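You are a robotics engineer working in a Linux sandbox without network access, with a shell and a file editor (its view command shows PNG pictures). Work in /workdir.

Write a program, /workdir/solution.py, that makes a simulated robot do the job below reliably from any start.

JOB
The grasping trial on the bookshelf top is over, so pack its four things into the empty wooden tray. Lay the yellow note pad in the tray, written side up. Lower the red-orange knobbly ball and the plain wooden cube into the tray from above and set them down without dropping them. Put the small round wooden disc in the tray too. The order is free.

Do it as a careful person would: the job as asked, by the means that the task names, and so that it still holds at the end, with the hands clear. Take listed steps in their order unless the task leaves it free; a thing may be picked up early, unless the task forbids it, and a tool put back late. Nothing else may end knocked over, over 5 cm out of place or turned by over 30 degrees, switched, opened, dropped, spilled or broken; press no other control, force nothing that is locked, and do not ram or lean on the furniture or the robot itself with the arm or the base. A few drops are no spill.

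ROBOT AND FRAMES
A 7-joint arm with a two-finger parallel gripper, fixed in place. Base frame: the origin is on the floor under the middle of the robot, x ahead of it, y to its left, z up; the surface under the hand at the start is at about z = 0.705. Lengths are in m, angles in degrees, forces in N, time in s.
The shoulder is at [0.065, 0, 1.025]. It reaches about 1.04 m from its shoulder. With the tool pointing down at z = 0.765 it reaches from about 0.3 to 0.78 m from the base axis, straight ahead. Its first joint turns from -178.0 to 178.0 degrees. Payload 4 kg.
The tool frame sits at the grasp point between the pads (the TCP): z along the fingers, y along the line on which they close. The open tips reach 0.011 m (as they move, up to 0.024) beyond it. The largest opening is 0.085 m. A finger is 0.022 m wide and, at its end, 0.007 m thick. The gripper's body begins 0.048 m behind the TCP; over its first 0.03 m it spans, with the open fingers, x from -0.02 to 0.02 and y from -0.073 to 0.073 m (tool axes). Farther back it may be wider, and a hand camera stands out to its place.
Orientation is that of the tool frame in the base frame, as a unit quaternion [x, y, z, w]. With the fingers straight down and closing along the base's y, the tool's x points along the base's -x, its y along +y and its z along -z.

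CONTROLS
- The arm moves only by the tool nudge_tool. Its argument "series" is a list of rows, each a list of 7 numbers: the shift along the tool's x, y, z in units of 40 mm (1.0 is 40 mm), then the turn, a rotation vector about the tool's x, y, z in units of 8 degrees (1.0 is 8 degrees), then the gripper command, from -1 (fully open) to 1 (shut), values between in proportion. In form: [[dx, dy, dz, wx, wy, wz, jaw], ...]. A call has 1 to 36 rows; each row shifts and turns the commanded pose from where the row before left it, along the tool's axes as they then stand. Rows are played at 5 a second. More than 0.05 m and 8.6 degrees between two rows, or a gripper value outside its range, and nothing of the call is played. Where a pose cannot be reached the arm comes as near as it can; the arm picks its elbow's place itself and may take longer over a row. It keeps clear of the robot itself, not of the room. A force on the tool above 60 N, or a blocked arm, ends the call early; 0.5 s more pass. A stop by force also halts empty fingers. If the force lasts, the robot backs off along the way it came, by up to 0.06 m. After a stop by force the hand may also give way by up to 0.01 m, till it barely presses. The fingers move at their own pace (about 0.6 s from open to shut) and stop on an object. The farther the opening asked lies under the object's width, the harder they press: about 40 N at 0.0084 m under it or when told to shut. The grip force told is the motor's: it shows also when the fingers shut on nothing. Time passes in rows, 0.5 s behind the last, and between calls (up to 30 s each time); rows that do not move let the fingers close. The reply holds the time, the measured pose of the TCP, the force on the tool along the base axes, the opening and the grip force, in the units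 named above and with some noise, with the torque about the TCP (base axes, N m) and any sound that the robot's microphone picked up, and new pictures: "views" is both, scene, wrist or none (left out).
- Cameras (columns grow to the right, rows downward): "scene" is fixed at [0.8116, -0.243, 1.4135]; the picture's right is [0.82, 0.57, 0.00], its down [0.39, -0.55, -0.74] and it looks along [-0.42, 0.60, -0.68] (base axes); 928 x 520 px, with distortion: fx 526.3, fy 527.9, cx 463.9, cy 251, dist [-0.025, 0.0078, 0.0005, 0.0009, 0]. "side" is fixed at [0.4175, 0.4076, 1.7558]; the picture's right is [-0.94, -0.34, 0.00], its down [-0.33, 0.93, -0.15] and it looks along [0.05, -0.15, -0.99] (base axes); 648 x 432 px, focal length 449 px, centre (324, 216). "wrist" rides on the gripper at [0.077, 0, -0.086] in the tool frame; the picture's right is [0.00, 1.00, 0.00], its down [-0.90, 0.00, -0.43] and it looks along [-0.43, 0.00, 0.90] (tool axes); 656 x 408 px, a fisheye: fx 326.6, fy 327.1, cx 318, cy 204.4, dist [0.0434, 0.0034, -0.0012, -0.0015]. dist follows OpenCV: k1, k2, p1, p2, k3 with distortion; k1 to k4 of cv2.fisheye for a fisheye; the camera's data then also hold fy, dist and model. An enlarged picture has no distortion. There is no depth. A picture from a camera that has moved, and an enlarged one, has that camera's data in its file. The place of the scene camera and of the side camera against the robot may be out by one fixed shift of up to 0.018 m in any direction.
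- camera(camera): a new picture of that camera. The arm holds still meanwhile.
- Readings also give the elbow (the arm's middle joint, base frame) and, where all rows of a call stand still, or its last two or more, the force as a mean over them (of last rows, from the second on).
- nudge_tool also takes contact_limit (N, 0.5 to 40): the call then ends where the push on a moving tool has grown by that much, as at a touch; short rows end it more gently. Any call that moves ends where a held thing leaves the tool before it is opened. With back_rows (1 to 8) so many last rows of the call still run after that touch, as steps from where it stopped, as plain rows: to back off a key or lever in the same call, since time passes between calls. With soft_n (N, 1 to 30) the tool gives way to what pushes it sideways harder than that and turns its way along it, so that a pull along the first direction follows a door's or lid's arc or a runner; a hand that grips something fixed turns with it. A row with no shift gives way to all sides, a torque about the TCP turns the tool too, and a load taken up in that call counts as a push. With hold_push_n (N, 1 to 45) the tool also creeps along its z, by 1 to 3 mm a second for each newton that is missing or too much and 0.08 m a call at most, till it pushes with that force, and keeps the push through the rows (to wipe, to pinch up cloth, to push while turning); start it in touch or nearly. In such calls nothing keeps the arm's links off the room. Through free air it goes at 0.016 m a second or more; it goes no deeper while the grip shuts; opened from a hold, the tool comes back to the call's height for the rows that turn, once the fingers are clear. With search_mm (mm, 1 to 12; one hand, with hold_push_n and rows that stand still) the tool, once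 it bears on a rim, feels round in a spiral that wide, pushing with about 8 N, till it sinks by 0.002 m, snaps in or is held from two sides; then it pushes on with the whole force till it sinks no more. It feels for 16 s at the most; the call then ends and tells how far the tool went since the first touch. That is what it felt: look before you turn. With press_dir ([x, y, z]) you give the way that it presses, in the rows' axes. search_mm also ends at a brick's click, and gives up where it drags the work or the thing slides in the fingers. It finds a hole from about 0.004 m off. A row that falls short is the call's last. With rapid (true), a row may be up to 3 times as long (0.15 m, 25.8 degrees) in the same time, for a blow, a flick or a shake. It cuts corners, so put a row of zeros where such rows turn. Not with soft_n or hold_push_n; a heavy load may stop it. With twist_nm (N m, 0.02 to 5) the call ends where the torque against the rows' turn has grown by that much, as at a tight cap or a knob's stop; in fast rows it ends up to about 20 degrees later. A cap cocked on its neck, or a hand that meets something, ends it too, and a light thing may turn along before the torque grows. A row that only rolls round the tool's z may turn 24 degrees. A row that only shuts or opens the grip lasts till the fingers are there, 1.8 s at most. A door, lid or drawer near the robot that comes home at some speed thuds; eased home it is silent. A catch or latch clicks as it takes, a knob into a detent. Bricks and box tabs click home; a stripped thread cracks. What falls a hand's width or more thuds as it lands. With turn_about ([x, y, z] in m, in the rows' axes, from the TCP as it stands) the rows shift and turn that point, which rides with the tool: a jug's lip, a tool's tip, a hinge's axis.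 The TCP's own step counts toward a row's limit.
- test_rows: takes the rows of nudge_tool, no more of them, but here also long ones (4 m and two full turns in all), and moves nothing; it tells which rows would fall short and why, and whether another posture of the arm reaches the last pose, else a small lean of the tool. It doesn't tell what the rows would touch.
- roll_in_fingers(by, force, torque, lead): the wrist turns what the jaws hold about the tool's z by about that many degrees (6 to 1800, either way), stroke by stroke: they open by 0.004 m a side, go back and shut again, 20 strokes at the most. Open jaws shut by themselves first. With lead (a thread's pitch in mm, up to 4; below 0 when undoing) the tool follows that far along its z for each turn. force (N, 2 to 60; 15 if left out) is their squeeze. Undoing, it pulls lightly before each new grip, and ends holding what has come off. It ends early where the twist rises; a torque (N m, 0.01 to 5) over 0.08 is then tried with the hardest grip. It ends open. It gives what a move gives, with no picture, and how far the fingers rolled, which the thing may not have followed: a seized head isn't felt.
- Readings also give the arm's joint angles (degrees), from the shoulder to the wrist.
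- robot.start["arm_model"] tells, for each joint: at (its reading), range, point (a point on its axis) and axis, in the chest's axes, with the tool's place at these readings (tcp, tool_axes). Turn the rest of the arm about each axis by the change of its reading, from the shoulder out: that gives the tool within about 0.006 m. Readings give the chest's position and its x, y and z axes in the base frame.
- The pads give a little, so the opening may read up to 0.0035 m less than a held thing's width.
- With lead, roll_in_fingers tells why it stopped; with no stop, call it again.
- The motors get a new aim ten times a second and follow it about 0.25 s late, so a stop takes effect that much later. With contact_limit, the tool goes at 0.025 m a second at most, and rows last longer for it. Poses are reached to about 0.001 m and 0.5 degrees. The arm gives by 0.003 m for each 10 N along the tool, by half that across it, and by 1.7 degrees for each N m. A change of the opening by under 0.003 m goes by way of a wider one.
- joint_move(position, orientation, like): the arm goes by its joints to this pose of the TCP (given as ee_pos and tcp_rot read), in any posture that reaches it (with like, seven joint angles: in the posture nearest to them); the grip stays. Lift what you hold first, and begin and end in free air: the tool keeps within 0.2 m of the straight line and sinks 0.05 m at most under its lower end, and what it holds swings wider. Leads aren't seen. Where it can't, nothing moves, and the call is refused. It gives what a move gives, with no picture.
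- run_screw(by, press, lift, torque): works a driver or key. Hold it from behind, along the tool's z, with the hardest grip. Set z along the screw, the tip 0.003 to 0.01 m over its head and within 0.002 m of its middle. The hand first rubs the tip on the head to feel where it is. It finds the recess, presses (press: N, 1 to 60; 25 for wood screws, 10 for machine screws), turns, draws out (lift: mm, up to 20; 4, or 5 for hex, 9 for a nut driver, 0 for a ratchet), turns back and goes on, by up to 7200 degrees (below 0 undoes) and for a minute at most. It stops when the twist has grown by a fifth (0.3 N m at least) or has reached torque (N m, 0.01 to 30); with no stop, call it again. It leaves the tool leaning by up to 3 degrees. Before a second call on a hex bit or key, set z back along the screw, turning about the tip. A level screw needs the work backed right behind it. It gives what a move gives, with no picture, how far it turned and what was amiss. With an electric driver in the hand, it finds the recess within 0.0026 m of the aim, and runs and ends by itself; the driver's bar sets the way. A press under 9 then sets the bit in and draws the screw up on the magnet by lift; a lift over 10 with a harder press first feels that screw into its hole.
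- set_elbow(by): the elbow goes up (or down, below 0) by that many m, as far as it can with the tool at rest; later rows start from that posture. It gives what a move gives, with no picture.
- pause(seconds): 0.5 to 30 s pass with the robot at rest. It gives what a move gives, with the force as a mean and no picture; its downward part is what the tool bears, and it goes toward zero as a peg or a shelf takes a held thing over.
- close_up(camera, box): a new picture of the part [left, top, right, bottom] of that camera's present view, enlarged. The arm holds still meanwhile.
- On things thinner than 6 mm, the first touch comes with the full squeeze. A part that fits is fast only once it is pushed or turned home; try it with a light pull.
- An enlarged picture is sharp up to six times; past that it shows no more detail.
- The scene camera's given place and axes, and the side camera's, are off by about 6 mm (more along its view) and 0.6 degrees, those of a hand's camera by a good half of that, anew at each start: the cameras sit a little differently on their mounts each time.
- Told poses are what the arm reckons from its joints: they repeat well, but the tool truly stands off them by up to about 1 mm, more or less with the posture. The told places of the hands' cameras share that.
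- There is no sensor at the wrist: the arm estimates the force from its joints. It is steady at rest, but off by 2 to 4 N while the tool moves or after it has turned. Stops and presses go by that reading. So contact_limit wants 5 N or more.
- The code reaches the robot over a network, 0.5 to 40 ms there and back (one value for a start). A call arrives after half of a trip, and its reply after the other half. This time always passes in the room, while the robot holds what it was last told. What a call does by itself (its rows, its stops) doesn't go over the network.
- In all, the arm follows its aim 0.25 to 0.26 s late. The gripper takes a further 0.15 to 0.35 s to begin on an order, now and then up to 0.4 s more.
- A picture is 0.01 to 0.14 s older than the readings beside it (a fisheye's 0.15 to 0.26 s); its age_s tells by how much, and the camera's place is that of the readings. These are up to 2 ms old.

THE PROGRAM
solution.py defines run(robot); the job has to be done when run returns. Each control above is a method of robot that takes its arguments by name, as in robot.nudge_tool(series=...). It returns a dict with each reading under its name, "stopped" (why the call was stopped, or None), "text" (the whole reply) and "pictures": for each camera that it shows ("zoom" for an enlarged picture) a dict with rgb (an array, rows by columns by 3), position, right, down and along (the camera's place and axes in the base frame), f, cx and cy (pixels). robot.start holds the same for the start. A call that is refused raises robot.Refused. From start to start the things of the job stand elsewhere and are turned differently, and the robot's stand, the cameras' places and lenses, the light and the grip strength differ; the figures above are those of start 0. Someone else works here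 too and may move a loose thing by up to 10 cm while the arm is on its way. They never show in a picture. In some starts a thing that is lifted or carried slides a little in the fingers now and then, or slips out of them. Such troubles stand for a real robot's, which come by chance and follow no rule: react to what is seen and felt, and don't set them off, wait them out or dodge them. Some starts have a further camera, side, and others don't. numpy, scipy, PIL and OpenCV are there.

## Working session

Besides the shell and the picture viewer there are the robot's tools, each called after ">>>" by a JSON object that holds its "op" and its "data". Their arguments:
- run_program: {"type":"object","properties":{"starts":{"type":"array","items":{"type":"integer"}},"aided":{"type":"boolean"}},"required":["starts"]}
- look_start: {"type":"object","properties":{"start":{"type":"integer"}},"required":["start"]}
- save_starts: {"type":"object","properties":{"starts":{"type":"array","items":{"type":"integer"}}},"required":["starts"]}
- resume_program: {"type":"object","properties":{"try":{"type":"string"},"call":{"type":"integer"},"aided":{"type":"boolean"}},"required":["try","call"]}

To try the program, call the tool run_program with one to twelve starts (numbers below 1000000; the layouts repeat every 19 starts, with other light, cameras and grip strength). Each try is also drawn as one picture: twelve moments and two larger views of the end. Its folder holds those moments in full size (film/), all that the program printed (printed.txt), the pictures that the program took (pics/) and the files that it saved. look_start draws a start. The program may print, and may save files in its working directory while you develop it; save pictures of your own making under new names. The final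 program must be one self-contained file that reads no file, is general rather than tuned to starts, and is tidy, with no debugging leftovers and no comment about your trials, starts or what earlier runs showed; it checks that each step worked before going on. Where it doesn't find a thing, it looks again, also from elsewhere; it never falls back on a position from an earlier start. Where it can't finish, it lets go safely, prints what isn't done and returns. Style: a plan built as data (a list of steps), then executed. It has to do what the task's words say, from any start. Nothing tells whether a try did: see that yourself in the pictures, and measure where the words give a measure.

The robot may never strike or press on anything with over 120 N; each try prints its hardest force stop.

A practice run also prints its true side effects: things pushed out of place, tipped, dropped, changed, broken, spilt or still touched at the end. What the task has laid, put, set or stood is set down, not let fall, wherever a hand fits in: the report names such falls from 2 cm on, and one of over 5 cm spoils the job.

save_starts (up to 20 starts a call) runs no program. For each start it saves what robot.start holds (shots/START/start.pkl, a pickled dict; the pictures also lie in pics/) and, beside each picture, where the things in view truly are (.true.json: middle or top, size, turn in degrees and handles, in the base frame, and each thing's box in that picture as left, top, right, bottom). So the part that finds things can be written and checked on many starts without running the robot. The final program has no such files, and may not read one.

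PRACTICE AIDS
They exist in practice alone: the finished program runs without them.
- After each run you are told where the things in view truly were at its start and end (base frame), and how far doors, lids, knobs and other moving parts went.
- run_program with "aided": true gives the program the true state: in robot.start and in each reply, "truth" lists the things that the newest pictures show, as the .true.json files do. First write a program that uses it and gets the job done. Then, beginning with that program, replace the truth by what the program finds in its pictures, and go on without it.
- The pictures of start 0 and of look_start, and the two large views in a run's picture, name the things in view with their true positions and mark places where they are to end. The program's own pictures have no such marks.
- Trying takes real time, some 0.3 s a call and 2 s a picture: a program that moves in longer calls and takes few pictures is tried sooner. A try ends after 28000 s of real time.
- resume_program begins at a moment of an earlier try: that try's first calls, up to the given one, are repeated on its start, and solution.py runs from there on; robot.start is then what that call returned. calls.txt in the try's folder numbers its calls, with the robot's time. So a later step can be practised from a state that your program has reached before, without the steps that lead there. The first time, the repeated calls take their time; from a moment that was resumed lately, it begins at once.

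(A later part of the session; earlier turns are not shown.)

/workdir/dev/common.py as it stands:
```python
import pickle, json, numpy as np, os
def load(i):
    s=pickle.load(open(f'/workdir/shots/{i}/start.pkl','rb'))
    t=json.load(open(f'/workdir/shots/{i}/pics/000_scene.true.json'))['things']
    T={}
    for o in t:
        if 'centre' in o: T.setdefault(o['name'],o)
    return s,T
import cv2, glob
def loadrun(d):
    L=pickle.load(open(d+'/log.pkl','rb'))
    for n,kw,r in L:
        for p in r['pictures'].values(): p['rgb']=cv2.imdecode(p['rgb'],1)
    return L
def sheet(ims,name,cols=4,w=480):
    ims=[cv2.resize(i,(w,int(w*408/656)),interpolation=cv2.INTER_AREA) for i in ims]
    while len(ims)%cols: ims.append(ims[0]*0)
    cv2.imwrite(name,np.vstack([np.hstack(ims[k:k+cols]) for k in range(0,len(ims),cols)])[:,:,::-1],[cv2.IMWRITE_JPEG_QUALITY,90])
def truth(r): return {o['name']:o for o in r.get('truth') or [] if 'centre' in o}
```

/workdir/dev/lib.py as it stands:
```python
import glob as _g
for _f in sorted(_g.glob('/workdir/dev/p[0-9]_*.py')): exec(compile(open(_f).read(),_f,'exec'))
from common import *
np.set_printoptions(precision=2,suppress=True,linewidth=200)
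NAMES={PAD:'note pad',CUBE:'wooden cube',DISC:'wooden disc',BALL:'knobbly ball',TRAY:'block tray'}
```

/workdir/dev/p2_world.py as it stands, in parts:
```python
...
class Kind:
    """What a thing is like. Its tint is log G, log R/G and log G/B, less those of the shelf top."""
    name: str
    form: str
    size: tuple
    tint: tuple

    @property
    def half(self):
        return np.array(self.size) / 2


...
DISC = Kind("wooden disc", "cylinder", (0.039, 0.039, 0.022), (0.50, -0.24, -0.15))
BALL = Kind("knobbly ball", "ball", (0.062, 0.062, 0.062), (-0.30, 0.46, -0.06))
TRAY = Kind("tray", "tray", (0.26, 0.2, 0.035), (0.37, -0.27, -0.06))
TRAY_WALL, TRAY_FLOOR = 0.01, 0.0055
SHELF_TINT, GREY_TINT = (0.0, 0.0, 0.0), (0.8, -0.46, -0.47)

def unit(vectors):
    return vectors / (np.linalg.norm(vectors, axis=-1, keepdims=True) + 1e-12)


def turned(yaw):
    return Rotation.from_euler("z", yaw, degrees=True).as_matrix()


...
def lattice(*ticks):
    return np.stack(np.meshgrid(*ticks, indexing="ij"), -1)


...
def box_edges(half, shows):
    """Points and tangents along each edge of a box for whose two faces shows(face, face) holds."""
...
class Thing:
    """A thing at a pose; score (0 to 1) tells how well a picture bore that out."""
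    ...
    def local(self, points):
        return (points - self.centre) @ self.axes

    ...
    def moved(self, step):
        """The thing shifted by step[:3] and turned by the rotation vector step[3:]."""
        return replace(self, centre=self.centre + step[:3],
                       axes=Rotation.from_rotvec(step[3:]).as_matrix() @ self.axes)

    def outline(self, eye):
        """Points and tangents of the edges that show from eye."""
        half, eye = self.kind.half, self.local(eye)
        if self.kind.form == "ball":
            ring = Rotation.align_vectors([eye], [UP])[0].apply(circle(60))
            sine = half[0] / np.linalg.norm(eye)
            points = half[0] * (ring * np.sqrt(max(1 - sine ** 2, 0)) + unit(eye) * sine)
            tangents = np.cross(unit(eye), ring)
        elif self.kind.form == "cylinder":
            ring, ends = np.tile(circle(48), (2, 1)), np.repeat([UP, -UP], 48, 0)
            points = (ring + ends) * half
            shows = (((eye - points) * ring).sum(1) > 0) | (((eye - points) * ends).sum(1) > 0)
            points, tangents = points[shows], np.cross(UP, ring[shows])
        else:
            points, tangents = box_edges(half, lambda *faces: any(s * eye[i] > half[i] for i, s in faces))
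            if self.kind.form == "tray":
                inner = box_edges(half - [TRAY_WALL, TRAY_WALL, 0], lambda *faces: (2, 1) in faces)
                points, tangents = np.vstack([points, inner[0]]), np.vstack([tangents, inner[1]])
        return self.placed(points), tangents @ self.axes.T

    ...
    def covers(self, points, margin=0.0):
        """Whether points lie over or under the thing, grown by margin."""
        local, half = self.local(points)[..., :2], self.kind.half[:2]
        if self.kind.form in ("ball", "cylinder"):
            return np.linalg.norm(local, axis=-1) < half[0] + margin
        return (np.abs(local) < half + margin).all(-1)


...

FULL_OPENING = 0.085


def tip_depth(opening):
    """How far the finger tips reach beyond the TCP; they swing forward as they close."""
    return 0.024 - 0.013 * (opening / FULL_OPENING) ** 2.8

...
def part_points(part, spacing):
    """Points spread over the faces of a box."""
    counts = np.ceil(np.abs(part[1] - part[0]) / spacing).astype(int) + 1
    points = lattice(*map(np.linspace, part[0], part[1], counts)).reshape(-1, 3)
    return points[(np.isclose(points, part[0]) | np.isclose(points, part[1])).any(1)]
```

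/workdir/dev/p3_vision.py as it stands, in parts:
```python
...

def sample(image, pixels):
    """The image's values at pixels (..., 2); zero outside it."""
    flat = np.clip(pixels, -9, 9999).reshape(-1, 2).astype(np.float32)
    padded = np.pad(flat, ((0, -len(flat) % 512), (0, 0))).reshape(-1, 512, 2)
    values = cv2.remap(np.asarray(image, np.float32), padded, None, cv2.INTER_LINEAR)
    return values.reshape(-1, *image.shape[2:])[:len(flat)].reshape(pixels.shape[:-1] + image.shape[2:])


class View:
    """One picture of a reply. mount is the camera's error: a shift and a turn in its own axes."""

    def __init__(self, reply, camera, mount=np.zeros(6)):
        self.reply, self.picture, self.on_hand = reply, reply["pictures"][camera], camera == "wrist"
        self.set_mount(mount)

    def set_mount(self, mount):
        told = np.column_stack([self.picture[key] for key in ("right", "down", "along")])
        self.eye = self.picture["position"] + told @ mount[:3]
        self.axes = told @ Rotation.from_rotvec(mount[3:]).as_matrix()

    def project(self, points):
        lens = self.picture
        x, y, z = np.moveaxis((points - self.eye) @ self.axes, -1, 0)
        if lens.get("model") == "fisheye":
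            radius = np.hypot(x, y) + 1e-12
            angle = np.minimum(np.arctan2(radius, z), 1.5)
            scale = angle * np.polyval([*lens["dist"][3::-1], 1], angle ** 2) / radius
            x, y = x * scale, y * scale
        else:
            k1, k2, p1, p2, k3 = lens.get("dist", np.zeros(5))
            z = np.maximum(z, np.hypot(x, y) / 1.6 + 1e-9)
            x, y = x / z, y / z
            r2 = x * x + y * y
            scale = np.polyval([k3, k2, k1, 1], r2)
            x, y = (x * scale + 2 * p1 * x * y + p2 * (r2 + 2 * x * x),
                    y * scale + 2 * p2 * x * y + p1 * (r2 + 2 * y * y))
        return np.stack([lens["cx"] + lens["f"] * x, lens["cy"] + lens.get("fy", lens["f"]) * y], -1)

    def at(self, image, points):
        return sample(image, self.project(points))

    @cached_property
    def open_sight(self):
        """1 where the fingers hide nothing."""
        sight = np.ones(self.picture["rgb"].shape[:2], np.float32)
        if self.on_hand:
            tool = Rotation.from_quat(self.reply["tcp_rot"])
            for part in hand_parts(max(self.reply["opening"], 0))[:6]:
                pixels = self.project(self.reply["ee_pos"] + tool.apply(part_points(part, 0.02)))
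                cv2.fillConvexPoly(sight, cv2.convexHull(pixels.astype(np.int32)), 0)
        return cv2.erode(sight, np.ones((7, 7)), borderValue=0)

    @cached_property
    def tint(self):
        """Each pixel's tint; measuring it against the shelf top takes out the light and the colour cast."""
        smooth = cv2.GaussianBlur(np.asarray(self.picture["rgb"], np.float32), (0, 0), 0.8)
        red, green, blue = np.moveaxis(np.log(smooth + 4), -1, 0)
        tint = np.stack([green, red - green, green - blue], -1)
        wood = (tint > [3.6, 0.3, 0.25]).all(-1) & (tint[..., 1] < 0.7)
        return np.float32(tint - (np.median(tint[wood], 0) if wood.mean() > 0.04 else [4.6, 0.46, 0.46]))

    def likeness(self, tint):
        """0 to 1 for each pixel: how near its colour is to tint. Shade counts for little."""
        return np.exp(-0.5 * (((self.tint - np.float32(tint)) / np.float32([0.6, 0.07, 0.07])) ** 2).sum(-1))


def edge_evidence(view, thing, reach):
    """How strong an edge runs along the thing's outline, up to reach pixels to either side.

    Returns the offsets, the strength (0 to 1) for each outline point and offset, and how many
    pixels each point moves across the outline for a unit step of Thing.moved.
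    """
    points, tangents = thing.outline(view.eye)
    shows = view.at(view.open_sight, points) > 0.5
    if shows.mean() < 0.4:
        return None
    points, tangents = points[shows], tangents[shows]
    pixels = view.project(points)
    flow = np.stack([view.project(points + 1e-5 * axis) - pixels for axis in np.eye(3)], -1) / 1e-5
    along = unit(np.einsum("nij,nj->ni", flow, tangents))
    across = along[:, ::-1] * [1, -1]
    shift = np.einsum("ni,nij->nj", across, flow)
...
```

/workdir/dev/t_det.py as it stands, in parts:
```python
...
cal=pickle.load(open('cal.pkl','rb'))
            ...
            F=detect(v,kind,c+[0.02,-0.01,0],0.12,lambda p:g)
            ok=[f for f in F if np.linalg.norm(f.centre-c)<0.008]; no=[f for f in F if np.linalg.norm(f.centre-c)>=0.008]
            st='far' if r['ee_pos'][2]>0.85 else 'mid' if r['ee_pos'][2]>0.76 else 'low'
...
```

```bash
cd /workdir/dev; python3 - <<'E'
import re
s=open('p2_world.py').read()
s=s.replace('''    """What a thing is like. Its tint is log G, log R/G and log G/B, less those of the shelf top."""
    name: str
    form: str
    size: tuple
    tint: tuple
''','''    """What a thing is like."""
    name: str
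    form: str
    size: tuple
    tint: tuple              # log G, log R/G and log G/B, less those of the shelf top
    rough: float = 0.0004    # how far its real outline strays from the plain form
''')
s=s.replace('(-0.30, 0.46, -0.06))','(-0.30, 0.46, -0.06), rough=0.0018)').replace('(0.37, -0.27, -0.06))','(0.37, -0.27, -0.06), rough=0.001)\nFINGERS = Kind("fingers", "fingers", (0.022, 0.085, 0.038), (-1.0, -0.46, -0.47))')
s=s.replace('''        else:
            points, tangents = box_edges(half, lambda *faces: any''','''        elif self.kind.form == "fingers":
            ends = FINGER_EDGES + [0, half[1], 0]
            ends = np.concatenate([ends, ends * [1, -1, 1]])
            points = np.linspace(ends[:, 0], ends[:, 1], 8).reshape(-1, 3)
            tangents = np.tile(unit(ends[:, 1] - ends[:, 0]), (8, 1))
        else:
            points, tangents = box_edges(half, lambda *faces: any''')
s=s.replace('''FULL_OPENING = 0.085
''','''FULL_OPENING = 0.085
# The edges of an open finger that the hand camera sees (tool frame, y from the finger's inner face).
FINGER_EDGES = np.array([[(11, 2, 7.6), (11, 6.5, 7.6)], [(11, 2.5, -26.7), (11, 6.5, -26.7)],
                         [(11, 1.7, -24), (11, 1.7, 6)], [(11, 7, -24), (11, 7, 6)],
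                         [(-8, 0.3, 10.8), (8, 0.3, 10.8)], [(-11, 0.35, -20), (-11, 0.35, 4)]]) / 1000
''')
open('p2_world.py','w').write(s)

s=open('p3_vision.py').read()
a=s.index('class View'); b=s.index('    def project')
s=s[:a]+'''class View:
    """One picture of a reply. mount is the hand camera's true place in the tool frame."""

    def __init__(self, reply, camera, mount=None):
        self.reply, self.picture, self.on_hand = reply, reply["pictures"][camera], camera == "wrist"
        self.tcp, self.tool = np.array(reply["ee_pos"]), Rotation.from_quat(reply["tcp_rot"]).as_matrix()
        self.axes = np.column_stack([self.picture[key] for key in ("right", "down", "along")])
        self.eye = np.array(self.picture["position"]) if mount is None else self.tcp + self.tool @ mount

'''+s[b:]
s=s.replace('''            tool = Rotation.from_quat(self.reply["tcp_rot"])
''','').replace('self.project(self.reply["ee_pos"] + tool.apply(part_points(part, 0.02)))','self.project(self.tcp + part_points(part, 0.02) @ self.tool.T)')
a=s.index('    @cached_property\n    def tint')
s=s[:a]+'''    @cached_property
    def colours(self):
        """Each pixel's log G, log R/G and log G/B."""
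        smooth = cv2.GaussianBlur(np.asarray(self.picture["rgb"], np.float32), (0, 0), 0.8)
        red, green, blue = np.moveaxis(np.log(smooth + 4), -1, 0)
        return np.stack([green, red - green, green - blue], -1)

    @cached_property
    def shelf_colour(self):
        """The colour of the shelf top here; tints go by it, which takes out the light and the colour cast."""
        wood = (self.colours > [3.6, 0.3, 0.25]).all(-1) & (self.colours[..., 1] < 0.7)
        return np.median(self.colours[wood], 0) if wood.mean() > 0.04 else np.array([4.6, 0.45, 0.45])

    def likeness(self, tint, colours=None, leeway=0.07):
        """0 to 1 for each pixel (or each of colours): how near it is to tint. Shade counts for little."""
        green, redness, yellowness = np.moveaxis(self.colours if colours is None else colours, -1, 0)
        want, white = np.float32(self.shelf_colour + tint), np.float32(np.log(258))
        level = green - yellowness + want[2]      # judged by blue, the last channel to be overexposed
        want_red, want_green = np.minimum(level + want[1], white), np.minimum(level, white)
        off = ((redness - want_red + want_green) ** 2 + (green - want_green) ** 2) / leeway ** 2
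        return np.exp(-0.5 * (off + ((level - want[0]) / 0.6) ** 2))

    def showing(self, kind):
        """0 to 1 for each pixel: how much more it looks like kind than like what it may lie on."""
        own = self.likeness(kind.tint)
        return own / (0.03 + own + sum(map(self.likeness, {SHELF_TINT, PAPER_TINT, TRAY.tint} - {kind.tint})))


def edge_evidence(view, thing, reach=0.0):
    """How strong an edge runs along the thing's outline, and up to reach to either side of it.

    Returns the offsets, the contrast for each outline point and offset, and by how many offsets each
    point moves for a unit step of Thing.moved. It returns None where too little of the thing shows.
    """
    points, tangents = thing.outline(view.eye)
    shows = (view.at(view.open_sight, points) > 0.5) | (thing.kind is FINGERS)
    if shows.mean() < 0.3:
        return None
    points, tangents = points[shows], tangents[shows]
    pixels = view.project(points)
    flow = np.stack([view.project(points + 1e-5 * axis) - pixels for axis in np.eye(3)], -1) / 1e-5
    pixels_per_metre = view.picture["f"] / np.linalg.norm(thing.centre - view.eye)
    grain = max(1.0, thing.kind.rough * pixels_per_metre)
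    along = grain * unit(np.einsum("nij,nj->ni", flow, tangents))
    across = along[:, ::-1] * [1, -1]
    shift = np.einsum("ni,nij->nj", across, flow) / grain ** 2
    last = 4 + np.ceil(reach * pixels_per_metre / grain)
    offsets = np.arange(-last, last + 0.1, 0.5)
    spots = pixels[:, None] + offsets[:, None] * across[:, None]

    def change(way):
        step = sample(view.colours, spots + way[:, None]) - sample(view.colours, spots - way[:, None])
        return np.linalg.norm(step * ([0, 1.5, 0] if thing.kind is BALL else [1, 2, 2]), axis=-1)

    contrast = np.maximum(change(across) - change(along), 0)
    return offsets, contrast, np.hstack([shift, np.cross(points - thing.centre, shift)])


def edginess(contrast):
    return contrast ** 2 / (contrast ** 2 + 0.09 ** 2)


def snap(view, thing, spans):
    """The thing moved, by up to spans (as in Thing.moved), to where its edges fit best."""
    spans = np.asarray(spans)
    count = 1 + 2 * min(8, round(4000 ** (1 / np.count_nonzero(spans)) / 2))
    steps = lattice(*[np.linspace(-span, span, count) if span else [0] for span in spans]).reshape(-1, 6)
    evidence = edge_evidence(view, thing, 1.5 * (spans[:3].max() + spans[3:].max() * thing.kind.half[0]))
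    if evidence is None:
        return thing
    offsets, contrast, motion = evidence
    strength = ndimage.gaussian_filter1d(edginess(contrast / 1.5), len(offsets) / count / 4, axis=1)
    columns = np.clip(np.rint(2 * (steps @ motion.T - offsets[0])).astype(int), 0, len(offsets) - 1)
    return thing.moved(steps[strength[np.arange(len(motion)), columns].sum(1).argmax()])


def fit(view, thing, spans):
    """The thing fitted to the picture within spans, to a fraction of a pixel, with its score."""
    spans = np.multiply(spans, {"ball": [1, 1, 1, 0, 0, 0], "cylinder": [1, 1, 1, 1, 1, 0]}.get(thing.kind.form, 1))
    thing = snap(view, snap(view, thing, spans), spans / 3)
    scale = (spans > 0) * np.repeat([0.002, 0.05], 3)
    for _ in range(4):
        evidence = edge_evidence(view, thing)
        if evidence is None:
            return replace(thing, score=0.0)
        offsets, contrast, motion = evidence
        pull = contrast ** 3 * np.exp(-0.5 * (offsets / 1.5) ** 2) + 1e-12
        miss = pull @ offsets / pull.sum(1)
        support = edginess(contrast[:, np.abs(offsets) <= 1].max(1))
        weight = support / np.sqrt(1 + miss ** 2)
        system = weight[:, None] * motion * scale
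        thing = thing.moved(scale * np.linalg.solve(system.T @ system + np.eye(6), system.T @ (weight * miss)))
    face = thing.face()
    sight = view.at(view.open_sight, face)
    colour = sight @ view.likeness(thing.kind.tint, view.at(view.colours, face), 0.1) / (sight.sum() + 1e-6)
    return replace(thing, score=float(support.mean() * min(1, 0.2 + 1.3 * colour)))


def template(kind, yaw, cell):
    """A filter that answers to the thing's top, seen from above, set off from what lies round it."""
    border = 0.012
    count = int((np.linalg.norm(kind.half[:2]) + 1.5 * border) / cell)
    points = lattice(*[np.arange(-count, count + 1) * cell] * 2, [0.0])[:, :, 0]
    shape = Thing(kind, np.zeros(3), turned(yaw))
    inside = shape.covers(points)
    ring = shape.covers(points, border) & ~inside
    return np.float32(inside / inside.sum() - 0.6 * ring / ring.sum())


def detect(view, kind, near, radius, ground, count=5):
    """Fitted poses of kind within radius of near, the best first. ground(point) is the height it stands on."""
    cell = 0.006 if kind is TRAY else 0.003
    ticks = np.arange(-radius - kind.size[0], radius + kind.size[0], cell)
    height = ground(near) + (kind.half[2] if kind is BALL else kind.size[2])
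    plane = lattice(near[0] + ticks, near[1] + ticks, [height])[:, :, 0]
    from_above = view.at(view.showing(kind) * view.open_sight, plane)
    yaws = {"box": range(0, 90, 15), "tray": range(0, 180, 6)}.get(kind.form, [0])
    answers = np.array([cv2.filter2D(from_above, -1, template(kind, yaw, cell)) for yaw in yaws])
    best = np.where(np.linalg.norm((plane - near)[..., :2], axis=-1) <= radius, answers.max(0), 0)
    spans = (0.025, 0.025, 0, 0, 0, 0.15) if kind is TRAY else (0.015, 0.015, 0, 0, 0, 0.45)
    found = []
    while len(found) < count and best.max() > 0.1:
        i, j = np.unravel_index(best.argmax(), best.shape)
        best[np.linalg.norm(plane - plane[i, j], axis=-1) < 0.7 * kind.size[1]] = 0
        centre = np.array([*plane[i, j, :2], ground(plane[i, j]) + kind.half[2]])
        guesses = [Thing(kind, centre, turned(yaws[answers[:, i, j].argmax()] + extra))
                   for extra in ((0, 45) if kind.form == "box" else (0,))]
        found.append(max((fit(view, guess, spans) for guess in guesses), key=lambda thing: thing.score))
    return sorted(found, key=lambda thing: -thing.score)


def camera_mount(reply):
    """The hand camera's true place in the tool frame, from where the open fingers show in its picture."""
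    view = View(reply, "wrist")
    fingers = Thing(FINGERS, view.tcp, view.tool)
    for span in (0.013, 0.004):
        fingers = fit(view, fingers, (span, span, span, 0, 0, 0))
    return fingers.local(view.eye)
'''
open('p3_vision.py','w').write(s)
s=open('p2_world.py').read().replace('GREY_TINT','PAPER_TINT'); open('p2_world.py','w').write(s)
E
cat > t_cal.py <<'E'
from lib import *
tm=pickle.load(open('truecal2.pkl','rb')); cal={}
for d in sorted(tm):
    L=loadrun(d); R=[r for n,k,r in L if 'wrist' in r['pictures'] and r['opening']>0.0845 and r['ee_pos'][2]>0.85]
    M=np.array([camera_mount(r) for r in R]); cal[d]=np.median(M[:3],0)
    print(d[-8:],(np.median(M,0)*1000-tm[d][:3]).round(1),np.abs(M-np.median(M,0)).max(1).round(4)*1000)
pickle.dump(cal,open('cal.pkl','wb'))
E
python3 t_cal.py; python3 t_det.py; grep -h "lifted\|carried\|down" ../runs/007*/dbg.txt | python3 -c "
import sys,re,numpy as np
prev=None
for l in sys.stdin:
    v=np.array(re.findall(r'\[([^]]*)\]',l)[-1].split(),float)
    if 'lifted' not in l and np.abs(v-prev).max()>0.002: print(prev,l)
    prev=v"
```

```text
6_start0 [0.5 0.3 0.2] [0.1 0.4 0.2 0.1 0.2 0.3 0.2 0.2 0.1 0.1 0.1 0.1 0.1 0.1 0.  0.1 0.4]
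6_start1 [ 0.6  1.8 -0.3] [0.3 0.2 0.1 0.1 0.2 0.1 0.3 0.3 0.1 0.2 0.4 0.4 0.3 0.3 0.1 0.2 0.2]
6_start5 [0.5 0.2 0. ] [0.1 0.2 0.1 0.1 0.1 0.1 0.1 0.1 0.2 0.1 0.2 0.2 0.2 0.3 0.1 0.1 0.2]
_start10 [-1.  -1.3 -0.6] [0.1 0.1 0.1 0.2 0.1 0.1 0.1 0.1 0.1 0.1 0.2 0.1 0.1 0.2]
_start13 [-0.8 -0.2  0.2] [0.1 0.2 0.2 0.1 0.2 0.2 0.1 0.1 0.3 0.1 0.1 0.2 0.1 0.2]
_start14 [-1.2 -0.2 -0.1] [0.2 0.3 0.2 0.3 0.1 0.2 0.1 0.2 0.2 0.1 0.3 0.3 0.4]
_start16 [0.6 0.1 0.1] [0.4 0.3 0.1 0.5 0.2 0.5 0.1 0.2 0.1 0.3 0.2 0.2 0.3]
_start17 [ 0.8  0.1 -0.3] [0.1 0.2 0.1 0.2 0.1 0.1 0.2 0.2 0.1 0.2 0.1 0.2 0.4]
7_start2 [ 0.3  0.3 -0.1] [0.1 0.3 0.1 0.2 0.1 0.2 0.2 0.2 0.1 0.2 0.7 0.5 0.1]
7_start3 [-0.5 -0.6 -0. ] [0.1 0.1 0.1 0.3 0.1 0.2 0.1 0.2 0.1 0.1 0.3 0.4 0.2]
7_start4 [ 0.4  0.2 -0.2] [0.1 0.1 0.1 0.2 0.  0.1 0.2 0.2 0.2 0.2 0.1 0.1 0.4]
7_start9 [-0.6 -0.5 -1. ] [0.2 0.2 0.1 0.2 0.1 0.3 0.1 0.1 0.1 0.1 0.  0.2 0.4]
('block tray', 'far', False)       64 true [0.   0.7  0.84] false [0.15 0.29] ex [0.8  2.99] ey [0.48 5.65] yaw 0.8
('knobbly ball', 'far', False)     23 true [0.84 0.87 0.96] false [0.03 0.23] ex [0.63 1.9 ] ey [0.49 3.96] yaw 0.0
('knobbly ball', 'far', True)      32 true [0.87 0.94 0.99] false [0.   0.16] ex [0.81 2.19] ey [0.59 2.83] yaw 0.0
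('knobbly ball', 'low', False)     12 true [0.64 0.71 0.8 ] false [0.16 0.25] ex [1.31 2.06] ey [0.2  0.66] yaw 0.0
('knobbly ball', 'low', True)       6 true [0.68 0.69 0.75] false [0.11 0.19] ex [0.16 0.68] ey [0.55 1.53] yaw 0.0
('note pad', 'far', False)         15 true [0.98 0.98 0.98] false [0.14 0.46] ex [0.64 2.  ] ey [0.36 2.02] yaw 0.7
('note pad', 'far', True)          44 true [0.84 0.94 0.96] false [0.29 0.46] ex [0.68 2.12] ey [0.42 1.86] yaw 0.7
('note pad', 'low', False)         13 true [0.87 0.95 0.96] false [0.23 0.43] ex [0.44 1.15] ey [0.3  0.84] yaw 0.7
('note pad', 'mid', False)         15 true [0.95 0.96 0.97] false [0.18 0.47] ex [0.24 1.31] ey [0.23 1.15] yaw 0.6
('wooden cube', 'far', False)      38 true [0.73 0.83 0.94] false [0.23 0.72] ex [0.84 2.37] ey [0.54 2.35] yaw 1.5
('wooden cube', 'far', True)       12 true [0.73 0.74 0.79] false [0.21 0.47] ex [0.52 2.18] ey [0.39 1.36] yaw 0.7
('wooden cube', 'low', False)      12 true [0.51 0.73 0.81] false [0.23 0.49] ex [0.34 1.41] ey [0.35 0.75] yaw 0.6
('wooden disc', 'far', False)      38 true [0.82 0.89 0.96] false [0.17 0.47] ex [0.63 2.72] ey [0.44 2.47] yaw 0.0
('wooden disc', 'far', True)       36 true [0.78 0.79 0.86] false [0.26 0.36] ex [0.37 1.92] ey [0.46 1.74] yaw 0.0
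('wooden disc', 'low', False)      12 true [0.   0.   0.81] false [0.17 0.24] ex [0.14 0.9 ] ey [0.21 0.61] yaw 0.0
('wooden disc', 'mid', False)      12 true [0.   0.77 0.82] false [0.2 0.3] ex [0.2 1.4] ey [0.21 1.45] yaw 0.0
26
```

```bash
cd /workdir/dev; python3 -c "
import cv2; im=cv2.imread('v1.jpg'); cv2.imwrite('v1.jpg',im[:558])"
```

```text
(no output)
```

View /workdir/dev/v1.jpg

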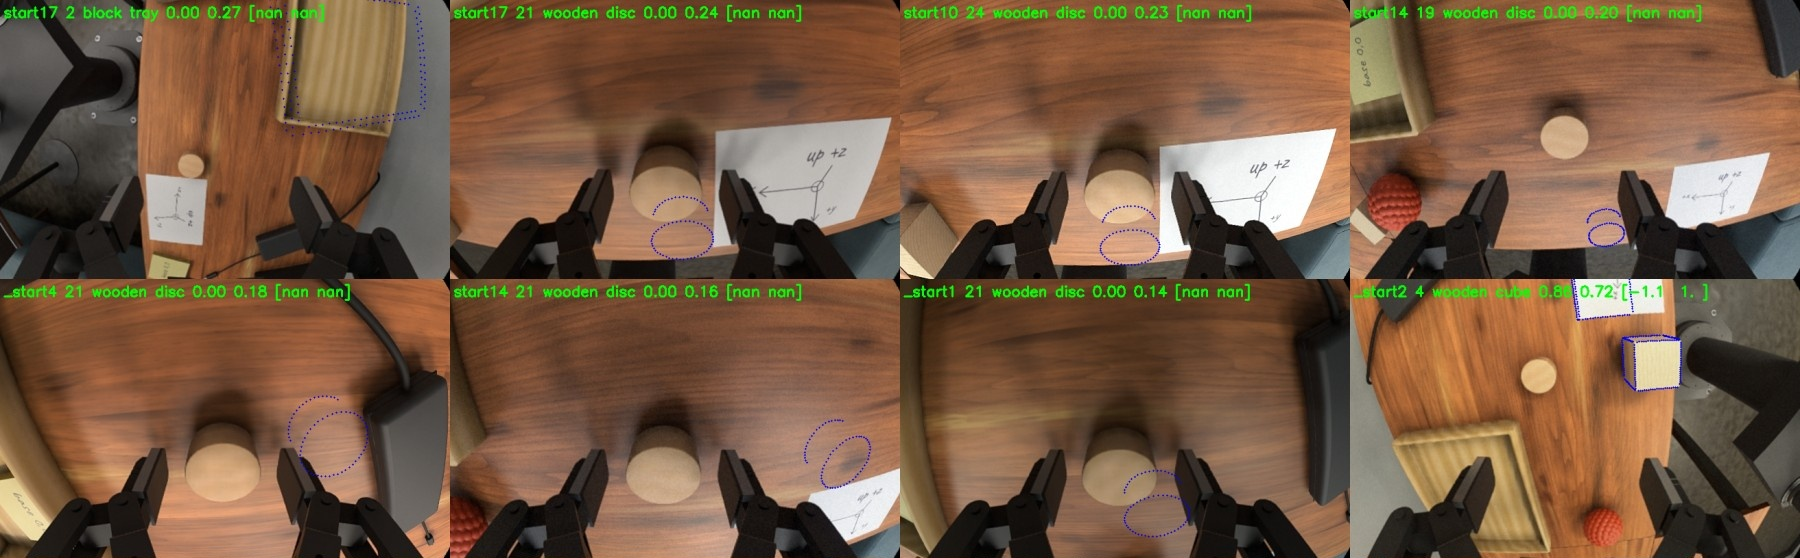

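```bash
cd /workdir/dev; python3 - <<'E'
s=open('p3_vision.py').read()
a=s.index('    def showing'); b=s.index('def edge_evidence')
s=s[:a]+'''    @cached_property
    def edges(self):
        """0 to 1 for each pixel: how clearly an edge passes by."""
        slopes = [cv2.Sobel(self.colours, -1, *order, scale=0.25) * np.float32(EDGE_WEIGHTS) for order in ((1, 0), (0, 1))]
        return cv2.dilate(edginess(np.linalg.norm(np.dstack(slopes), axis=-1) / 2), np.ones((3, 3)))


'''+s[b:]
s=s.replace("else [1, 2, 2])","else EDGE_WEIGHTS)").replace("def sample(","EDGE_WEIGHTS = (1, 2, 2)     # a change of hue counts for more than one of brightness\n\n\ndef sample(")
a=s.index('def template'); b=s.index('def detect')
s=s[:a]+'''def top_answer(colour, edges, kind, yaw, cell):
    """For maps seen from above: how well the thing's top, at each cell, is filled by its colour and framed by edges."""
    count = int(np.linalg.norm(kind.half[:2]) / cell) + 2
    points = lattice(*[np.arange(-count, count + 1) * cell] * 2, [0.0])[:, :, 0]
    top = Thing(kind, np.zeros(3), turned(yaw))
    inside, frame = top.covers(points), top.covers(points, cell / 2) & ~top.covers(points, -cell / 2)
    filled, framed = (cv2.filter2D(layer, -1, np.float32(mask / mask.sum()))
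                      for layer, mask in ((colour, inside), (edges, frame)))
    return filled * framed ** 2


'''+s[b:]
s=s.replace("    from_above = view.at(view.showing(kind) * view.open_sight, plane)\n","    colour, edges = (view.at(layer * view.open_sight, plane) for layer in (view.likeness(kind.tint), view.edges))\n")
s=s.replace("cv2.filter2D(from_above, -1, template(kind, yaw, cell))","top_answer(colour, edges, kind, yaw, cell)").replace("range(0, 90, 15)","range(0, 90, 10)").replace("range(0, 180, 6)","range(0, 180, 4)").replace("best.max() > 0.1","best.max() > 0.01")
s=s.replace('''        guesses = [Thing(kind, centre, turned(yaws[answers[:, i, j].argmax()] + extra))
                   for extra in ((0, 45) if kind.form == "box" else (0,))]
        found.append(max((fit(view, guess, spans) for guess in guesses), key=lambda thing: thing.score))
''','''        found.append(fit(view, Thing(kind, centre, turned(yaws[answers[:, i, j].argmax()])), spans))
''').replace("(0.025, 0.025, 0, 0, 0, 0.15)","(0.02, 0.02, 0, 0, 0, 0.1)").replace("(0.015, 0.015, 0, 0, 0, 0.45)","(0.012, 0.012, 0, 0, 0, 0.3)").replace("0.7 * kind.size[1]","0.4 * kind.size[1]")
s=s.replace("    return replace(thing, score=float(support.mean() * min(1, 0.2 + 1.3 * colour)))","""    edges = support.sum() / max(len(support), 0.75 * len(thing.outline(view.eye)[0]))
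    return replace(thing, score=float(edges * min(1, 0.2 + 1.3 * colour)))""").replace("leeway=0.07","leeway=0.09").replace("face), 0.1)","face))")
open('p3_vision.py','w').write(s)
E
sed -i 's/np.linalg.norm(f.centre-c)>=0.008\]/np.linalg.norm(f.centre-c)>=kind.size[1]]/; s/ok=\[f for f in F if/ok=[f for f in F[:1] if/' t_det.py; python3 t_det.py | cut -c1-130
cat > t_fixed.py <<'E'
from lib import *
import time
res={}; t=time.time()
for i in sorted(os.listdir('../shots'),key=int):
    s,T=load(i)
    for c in ('scene','side'):
        v=View(s,c)
        for kind,n in NAMES.items():
            F=detect(v,kind,np.array([0.06,0,0.705]),0.9,lambda p:0.705)
            e=[np.linalg.norm(f.centre-T[n]['centre']) for f in F]
            rank=next((k for k,x in enumerate(e) if x<0.06),9)
            res.setdefault((n,c),[]).append((int(i),rank,F[rank].score if rank<9 else 0,e[rank] if rank<9 else 0,max([f.score for f,x in zip(F,e) if x>=0.1],default=0)))
for k in sorted(res):
    v=np.array(res[k]); print(k,'score',np.percentile(v[:,2],[0,10,50]),'err',np.percentile(v[:,3],[50,100]).round(3),'false',np.percentile(v[:,4],[50,100]),[(int(a),int(b)) for a,b in v[v[:,1]>0][:,:2]])
print(time.time()-t)
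E
python3 t_fixed.py
```

```text
('block tray', 'far', False)       64 true [0.58 0.67 0.83] false [0. 0.] ex [0.79 2.3 ] ey [0.43 5.31] yaw 0.8
('knobbly ball', 'far', False)     23 true [0.79 0.82 0.95] false [0. 0.] ex [0.6  2.22] ey [0.54 3.91] yaw 0.0
('knobbly ball', 'far', True)      32 true [0.82 0.89 0.98] false [0. 0.] ex [0.76 2.07] ey [0.64 2.88] yaw 0.0
('knobbly ball', 'low', False)     12 true [0.62 0.68 0.77] false [0.   0.14] ex [1.32 2.03] ey [0.16 0.88] yaw 0.0
('knobbly ball', 'low', True)       6 true [0.65 0.67 0.73] false [0. 0.] ex [0.09 0.7 ] ey [0.59 1.53] yaw 0.0
('note pad', 'far', False)         15 true [0.98 0.98 0.98] false [0. 0.] ex [0.65 2.02] ey [0.36 2.02] yaw 0.7
('note pad', 'far', True)          44 true [0.81 0.94 0.96] false [0. 0.] ex [0.68 2.11] ey [0.41 1.86] yaw 0.7
('note pad', 'low', False)         13 true [0.82 0.92 0.95] false [0. 0.] ex [0.44 1.14] ey [0.3  0.83] yaw 0.7
('note pad', 'mid', False)         15 true [0.95 0.96 0.97] false [0. 0.] ex [0.25 1.26] ey [0.23 1.15] yaw 0.6
('wooden cube', 'far', False)      38 true [0.71 0.79 0.94] false [0.   0.51] ex [0.83 2.36] ey [0.54 2.35] yaw 3.4
('wooden cube', 'far', True)       12 true [0.72 0.73 0.79] false [0. 0.] ex [0.52 2.18] ey [0.39 1.36] yaw 0.7
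('wooden cube', 'low', False)      12 true [0.47 0.72 0.81] false [0.   0.32] ex [0.34 1.44] ey [0.37 0.73] yaw 0.6
('wooden disc', 'far', False)      38 true [0.82 0.88 0.96] false [0.13 0.44] ex [0.58 2.73] ey [0.48 2.47] yaw 0.0
('wooden disc', 'far', True)       36 true [0.78 0.79 0.86] false [0.2 0.4] ex [0.37 1.92] ey [0.46 1.74] yaw 0.0
('wooden disc', 'low', False)      12 true [0.8  0.81 0.83] false [0.12 0.26] ex [0.21 0.95] ey [0.27 0.77] yaw 0.0
('wooden disc', 'mid', False)      12 true [0.77 0.79 0.83] false [0.22 0.32] ex [0.21 1.39] ey [0.22 1.46] yaw 0.0
7
('block tray', 'scene') score [0.57 0.7  0.78] err [0.01 0.04] false [0.26 0.53] []
('block tray', 'side') score [0.66 0.83 0.9 ] err [0.01 0.03] false [0.27 0.59] []
('knobbly ball', 'scene') score [0.6  0.82 0.91] err [0.02 0.04] false [0. 0.] []
('knobbly ball', 'side') score [0.38 0.85 0.93] err [0.01 0.03] false [0.   0.21] []
('note pad', 'scene') score [0.46 0.93 0.96] err [0.01 0.05] false [0.41 0.66] []
('note pad', 'side') score [0.82 0.96 0.97] err [0.01 0.03] false [0.4  0.68] []
('wooden cube', 'scene') score [0.79 0.87 0.92] err [0.01 0.04] false [0.34 0.69] []
('wooden cube', 'side') score [0.4  0.84 0.92] err [0.01 0.03] false [0.32 0.72] []
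('wooden disc', 'scene') score [0.69 0.82 0.88] err [0.01 0.04] false [0.48 0.61] []
('wooden disc', 'side') score [0.84 0.94 0.98] err [0.01 0.03] false [0.49 0.72] []
375.462039232254
```

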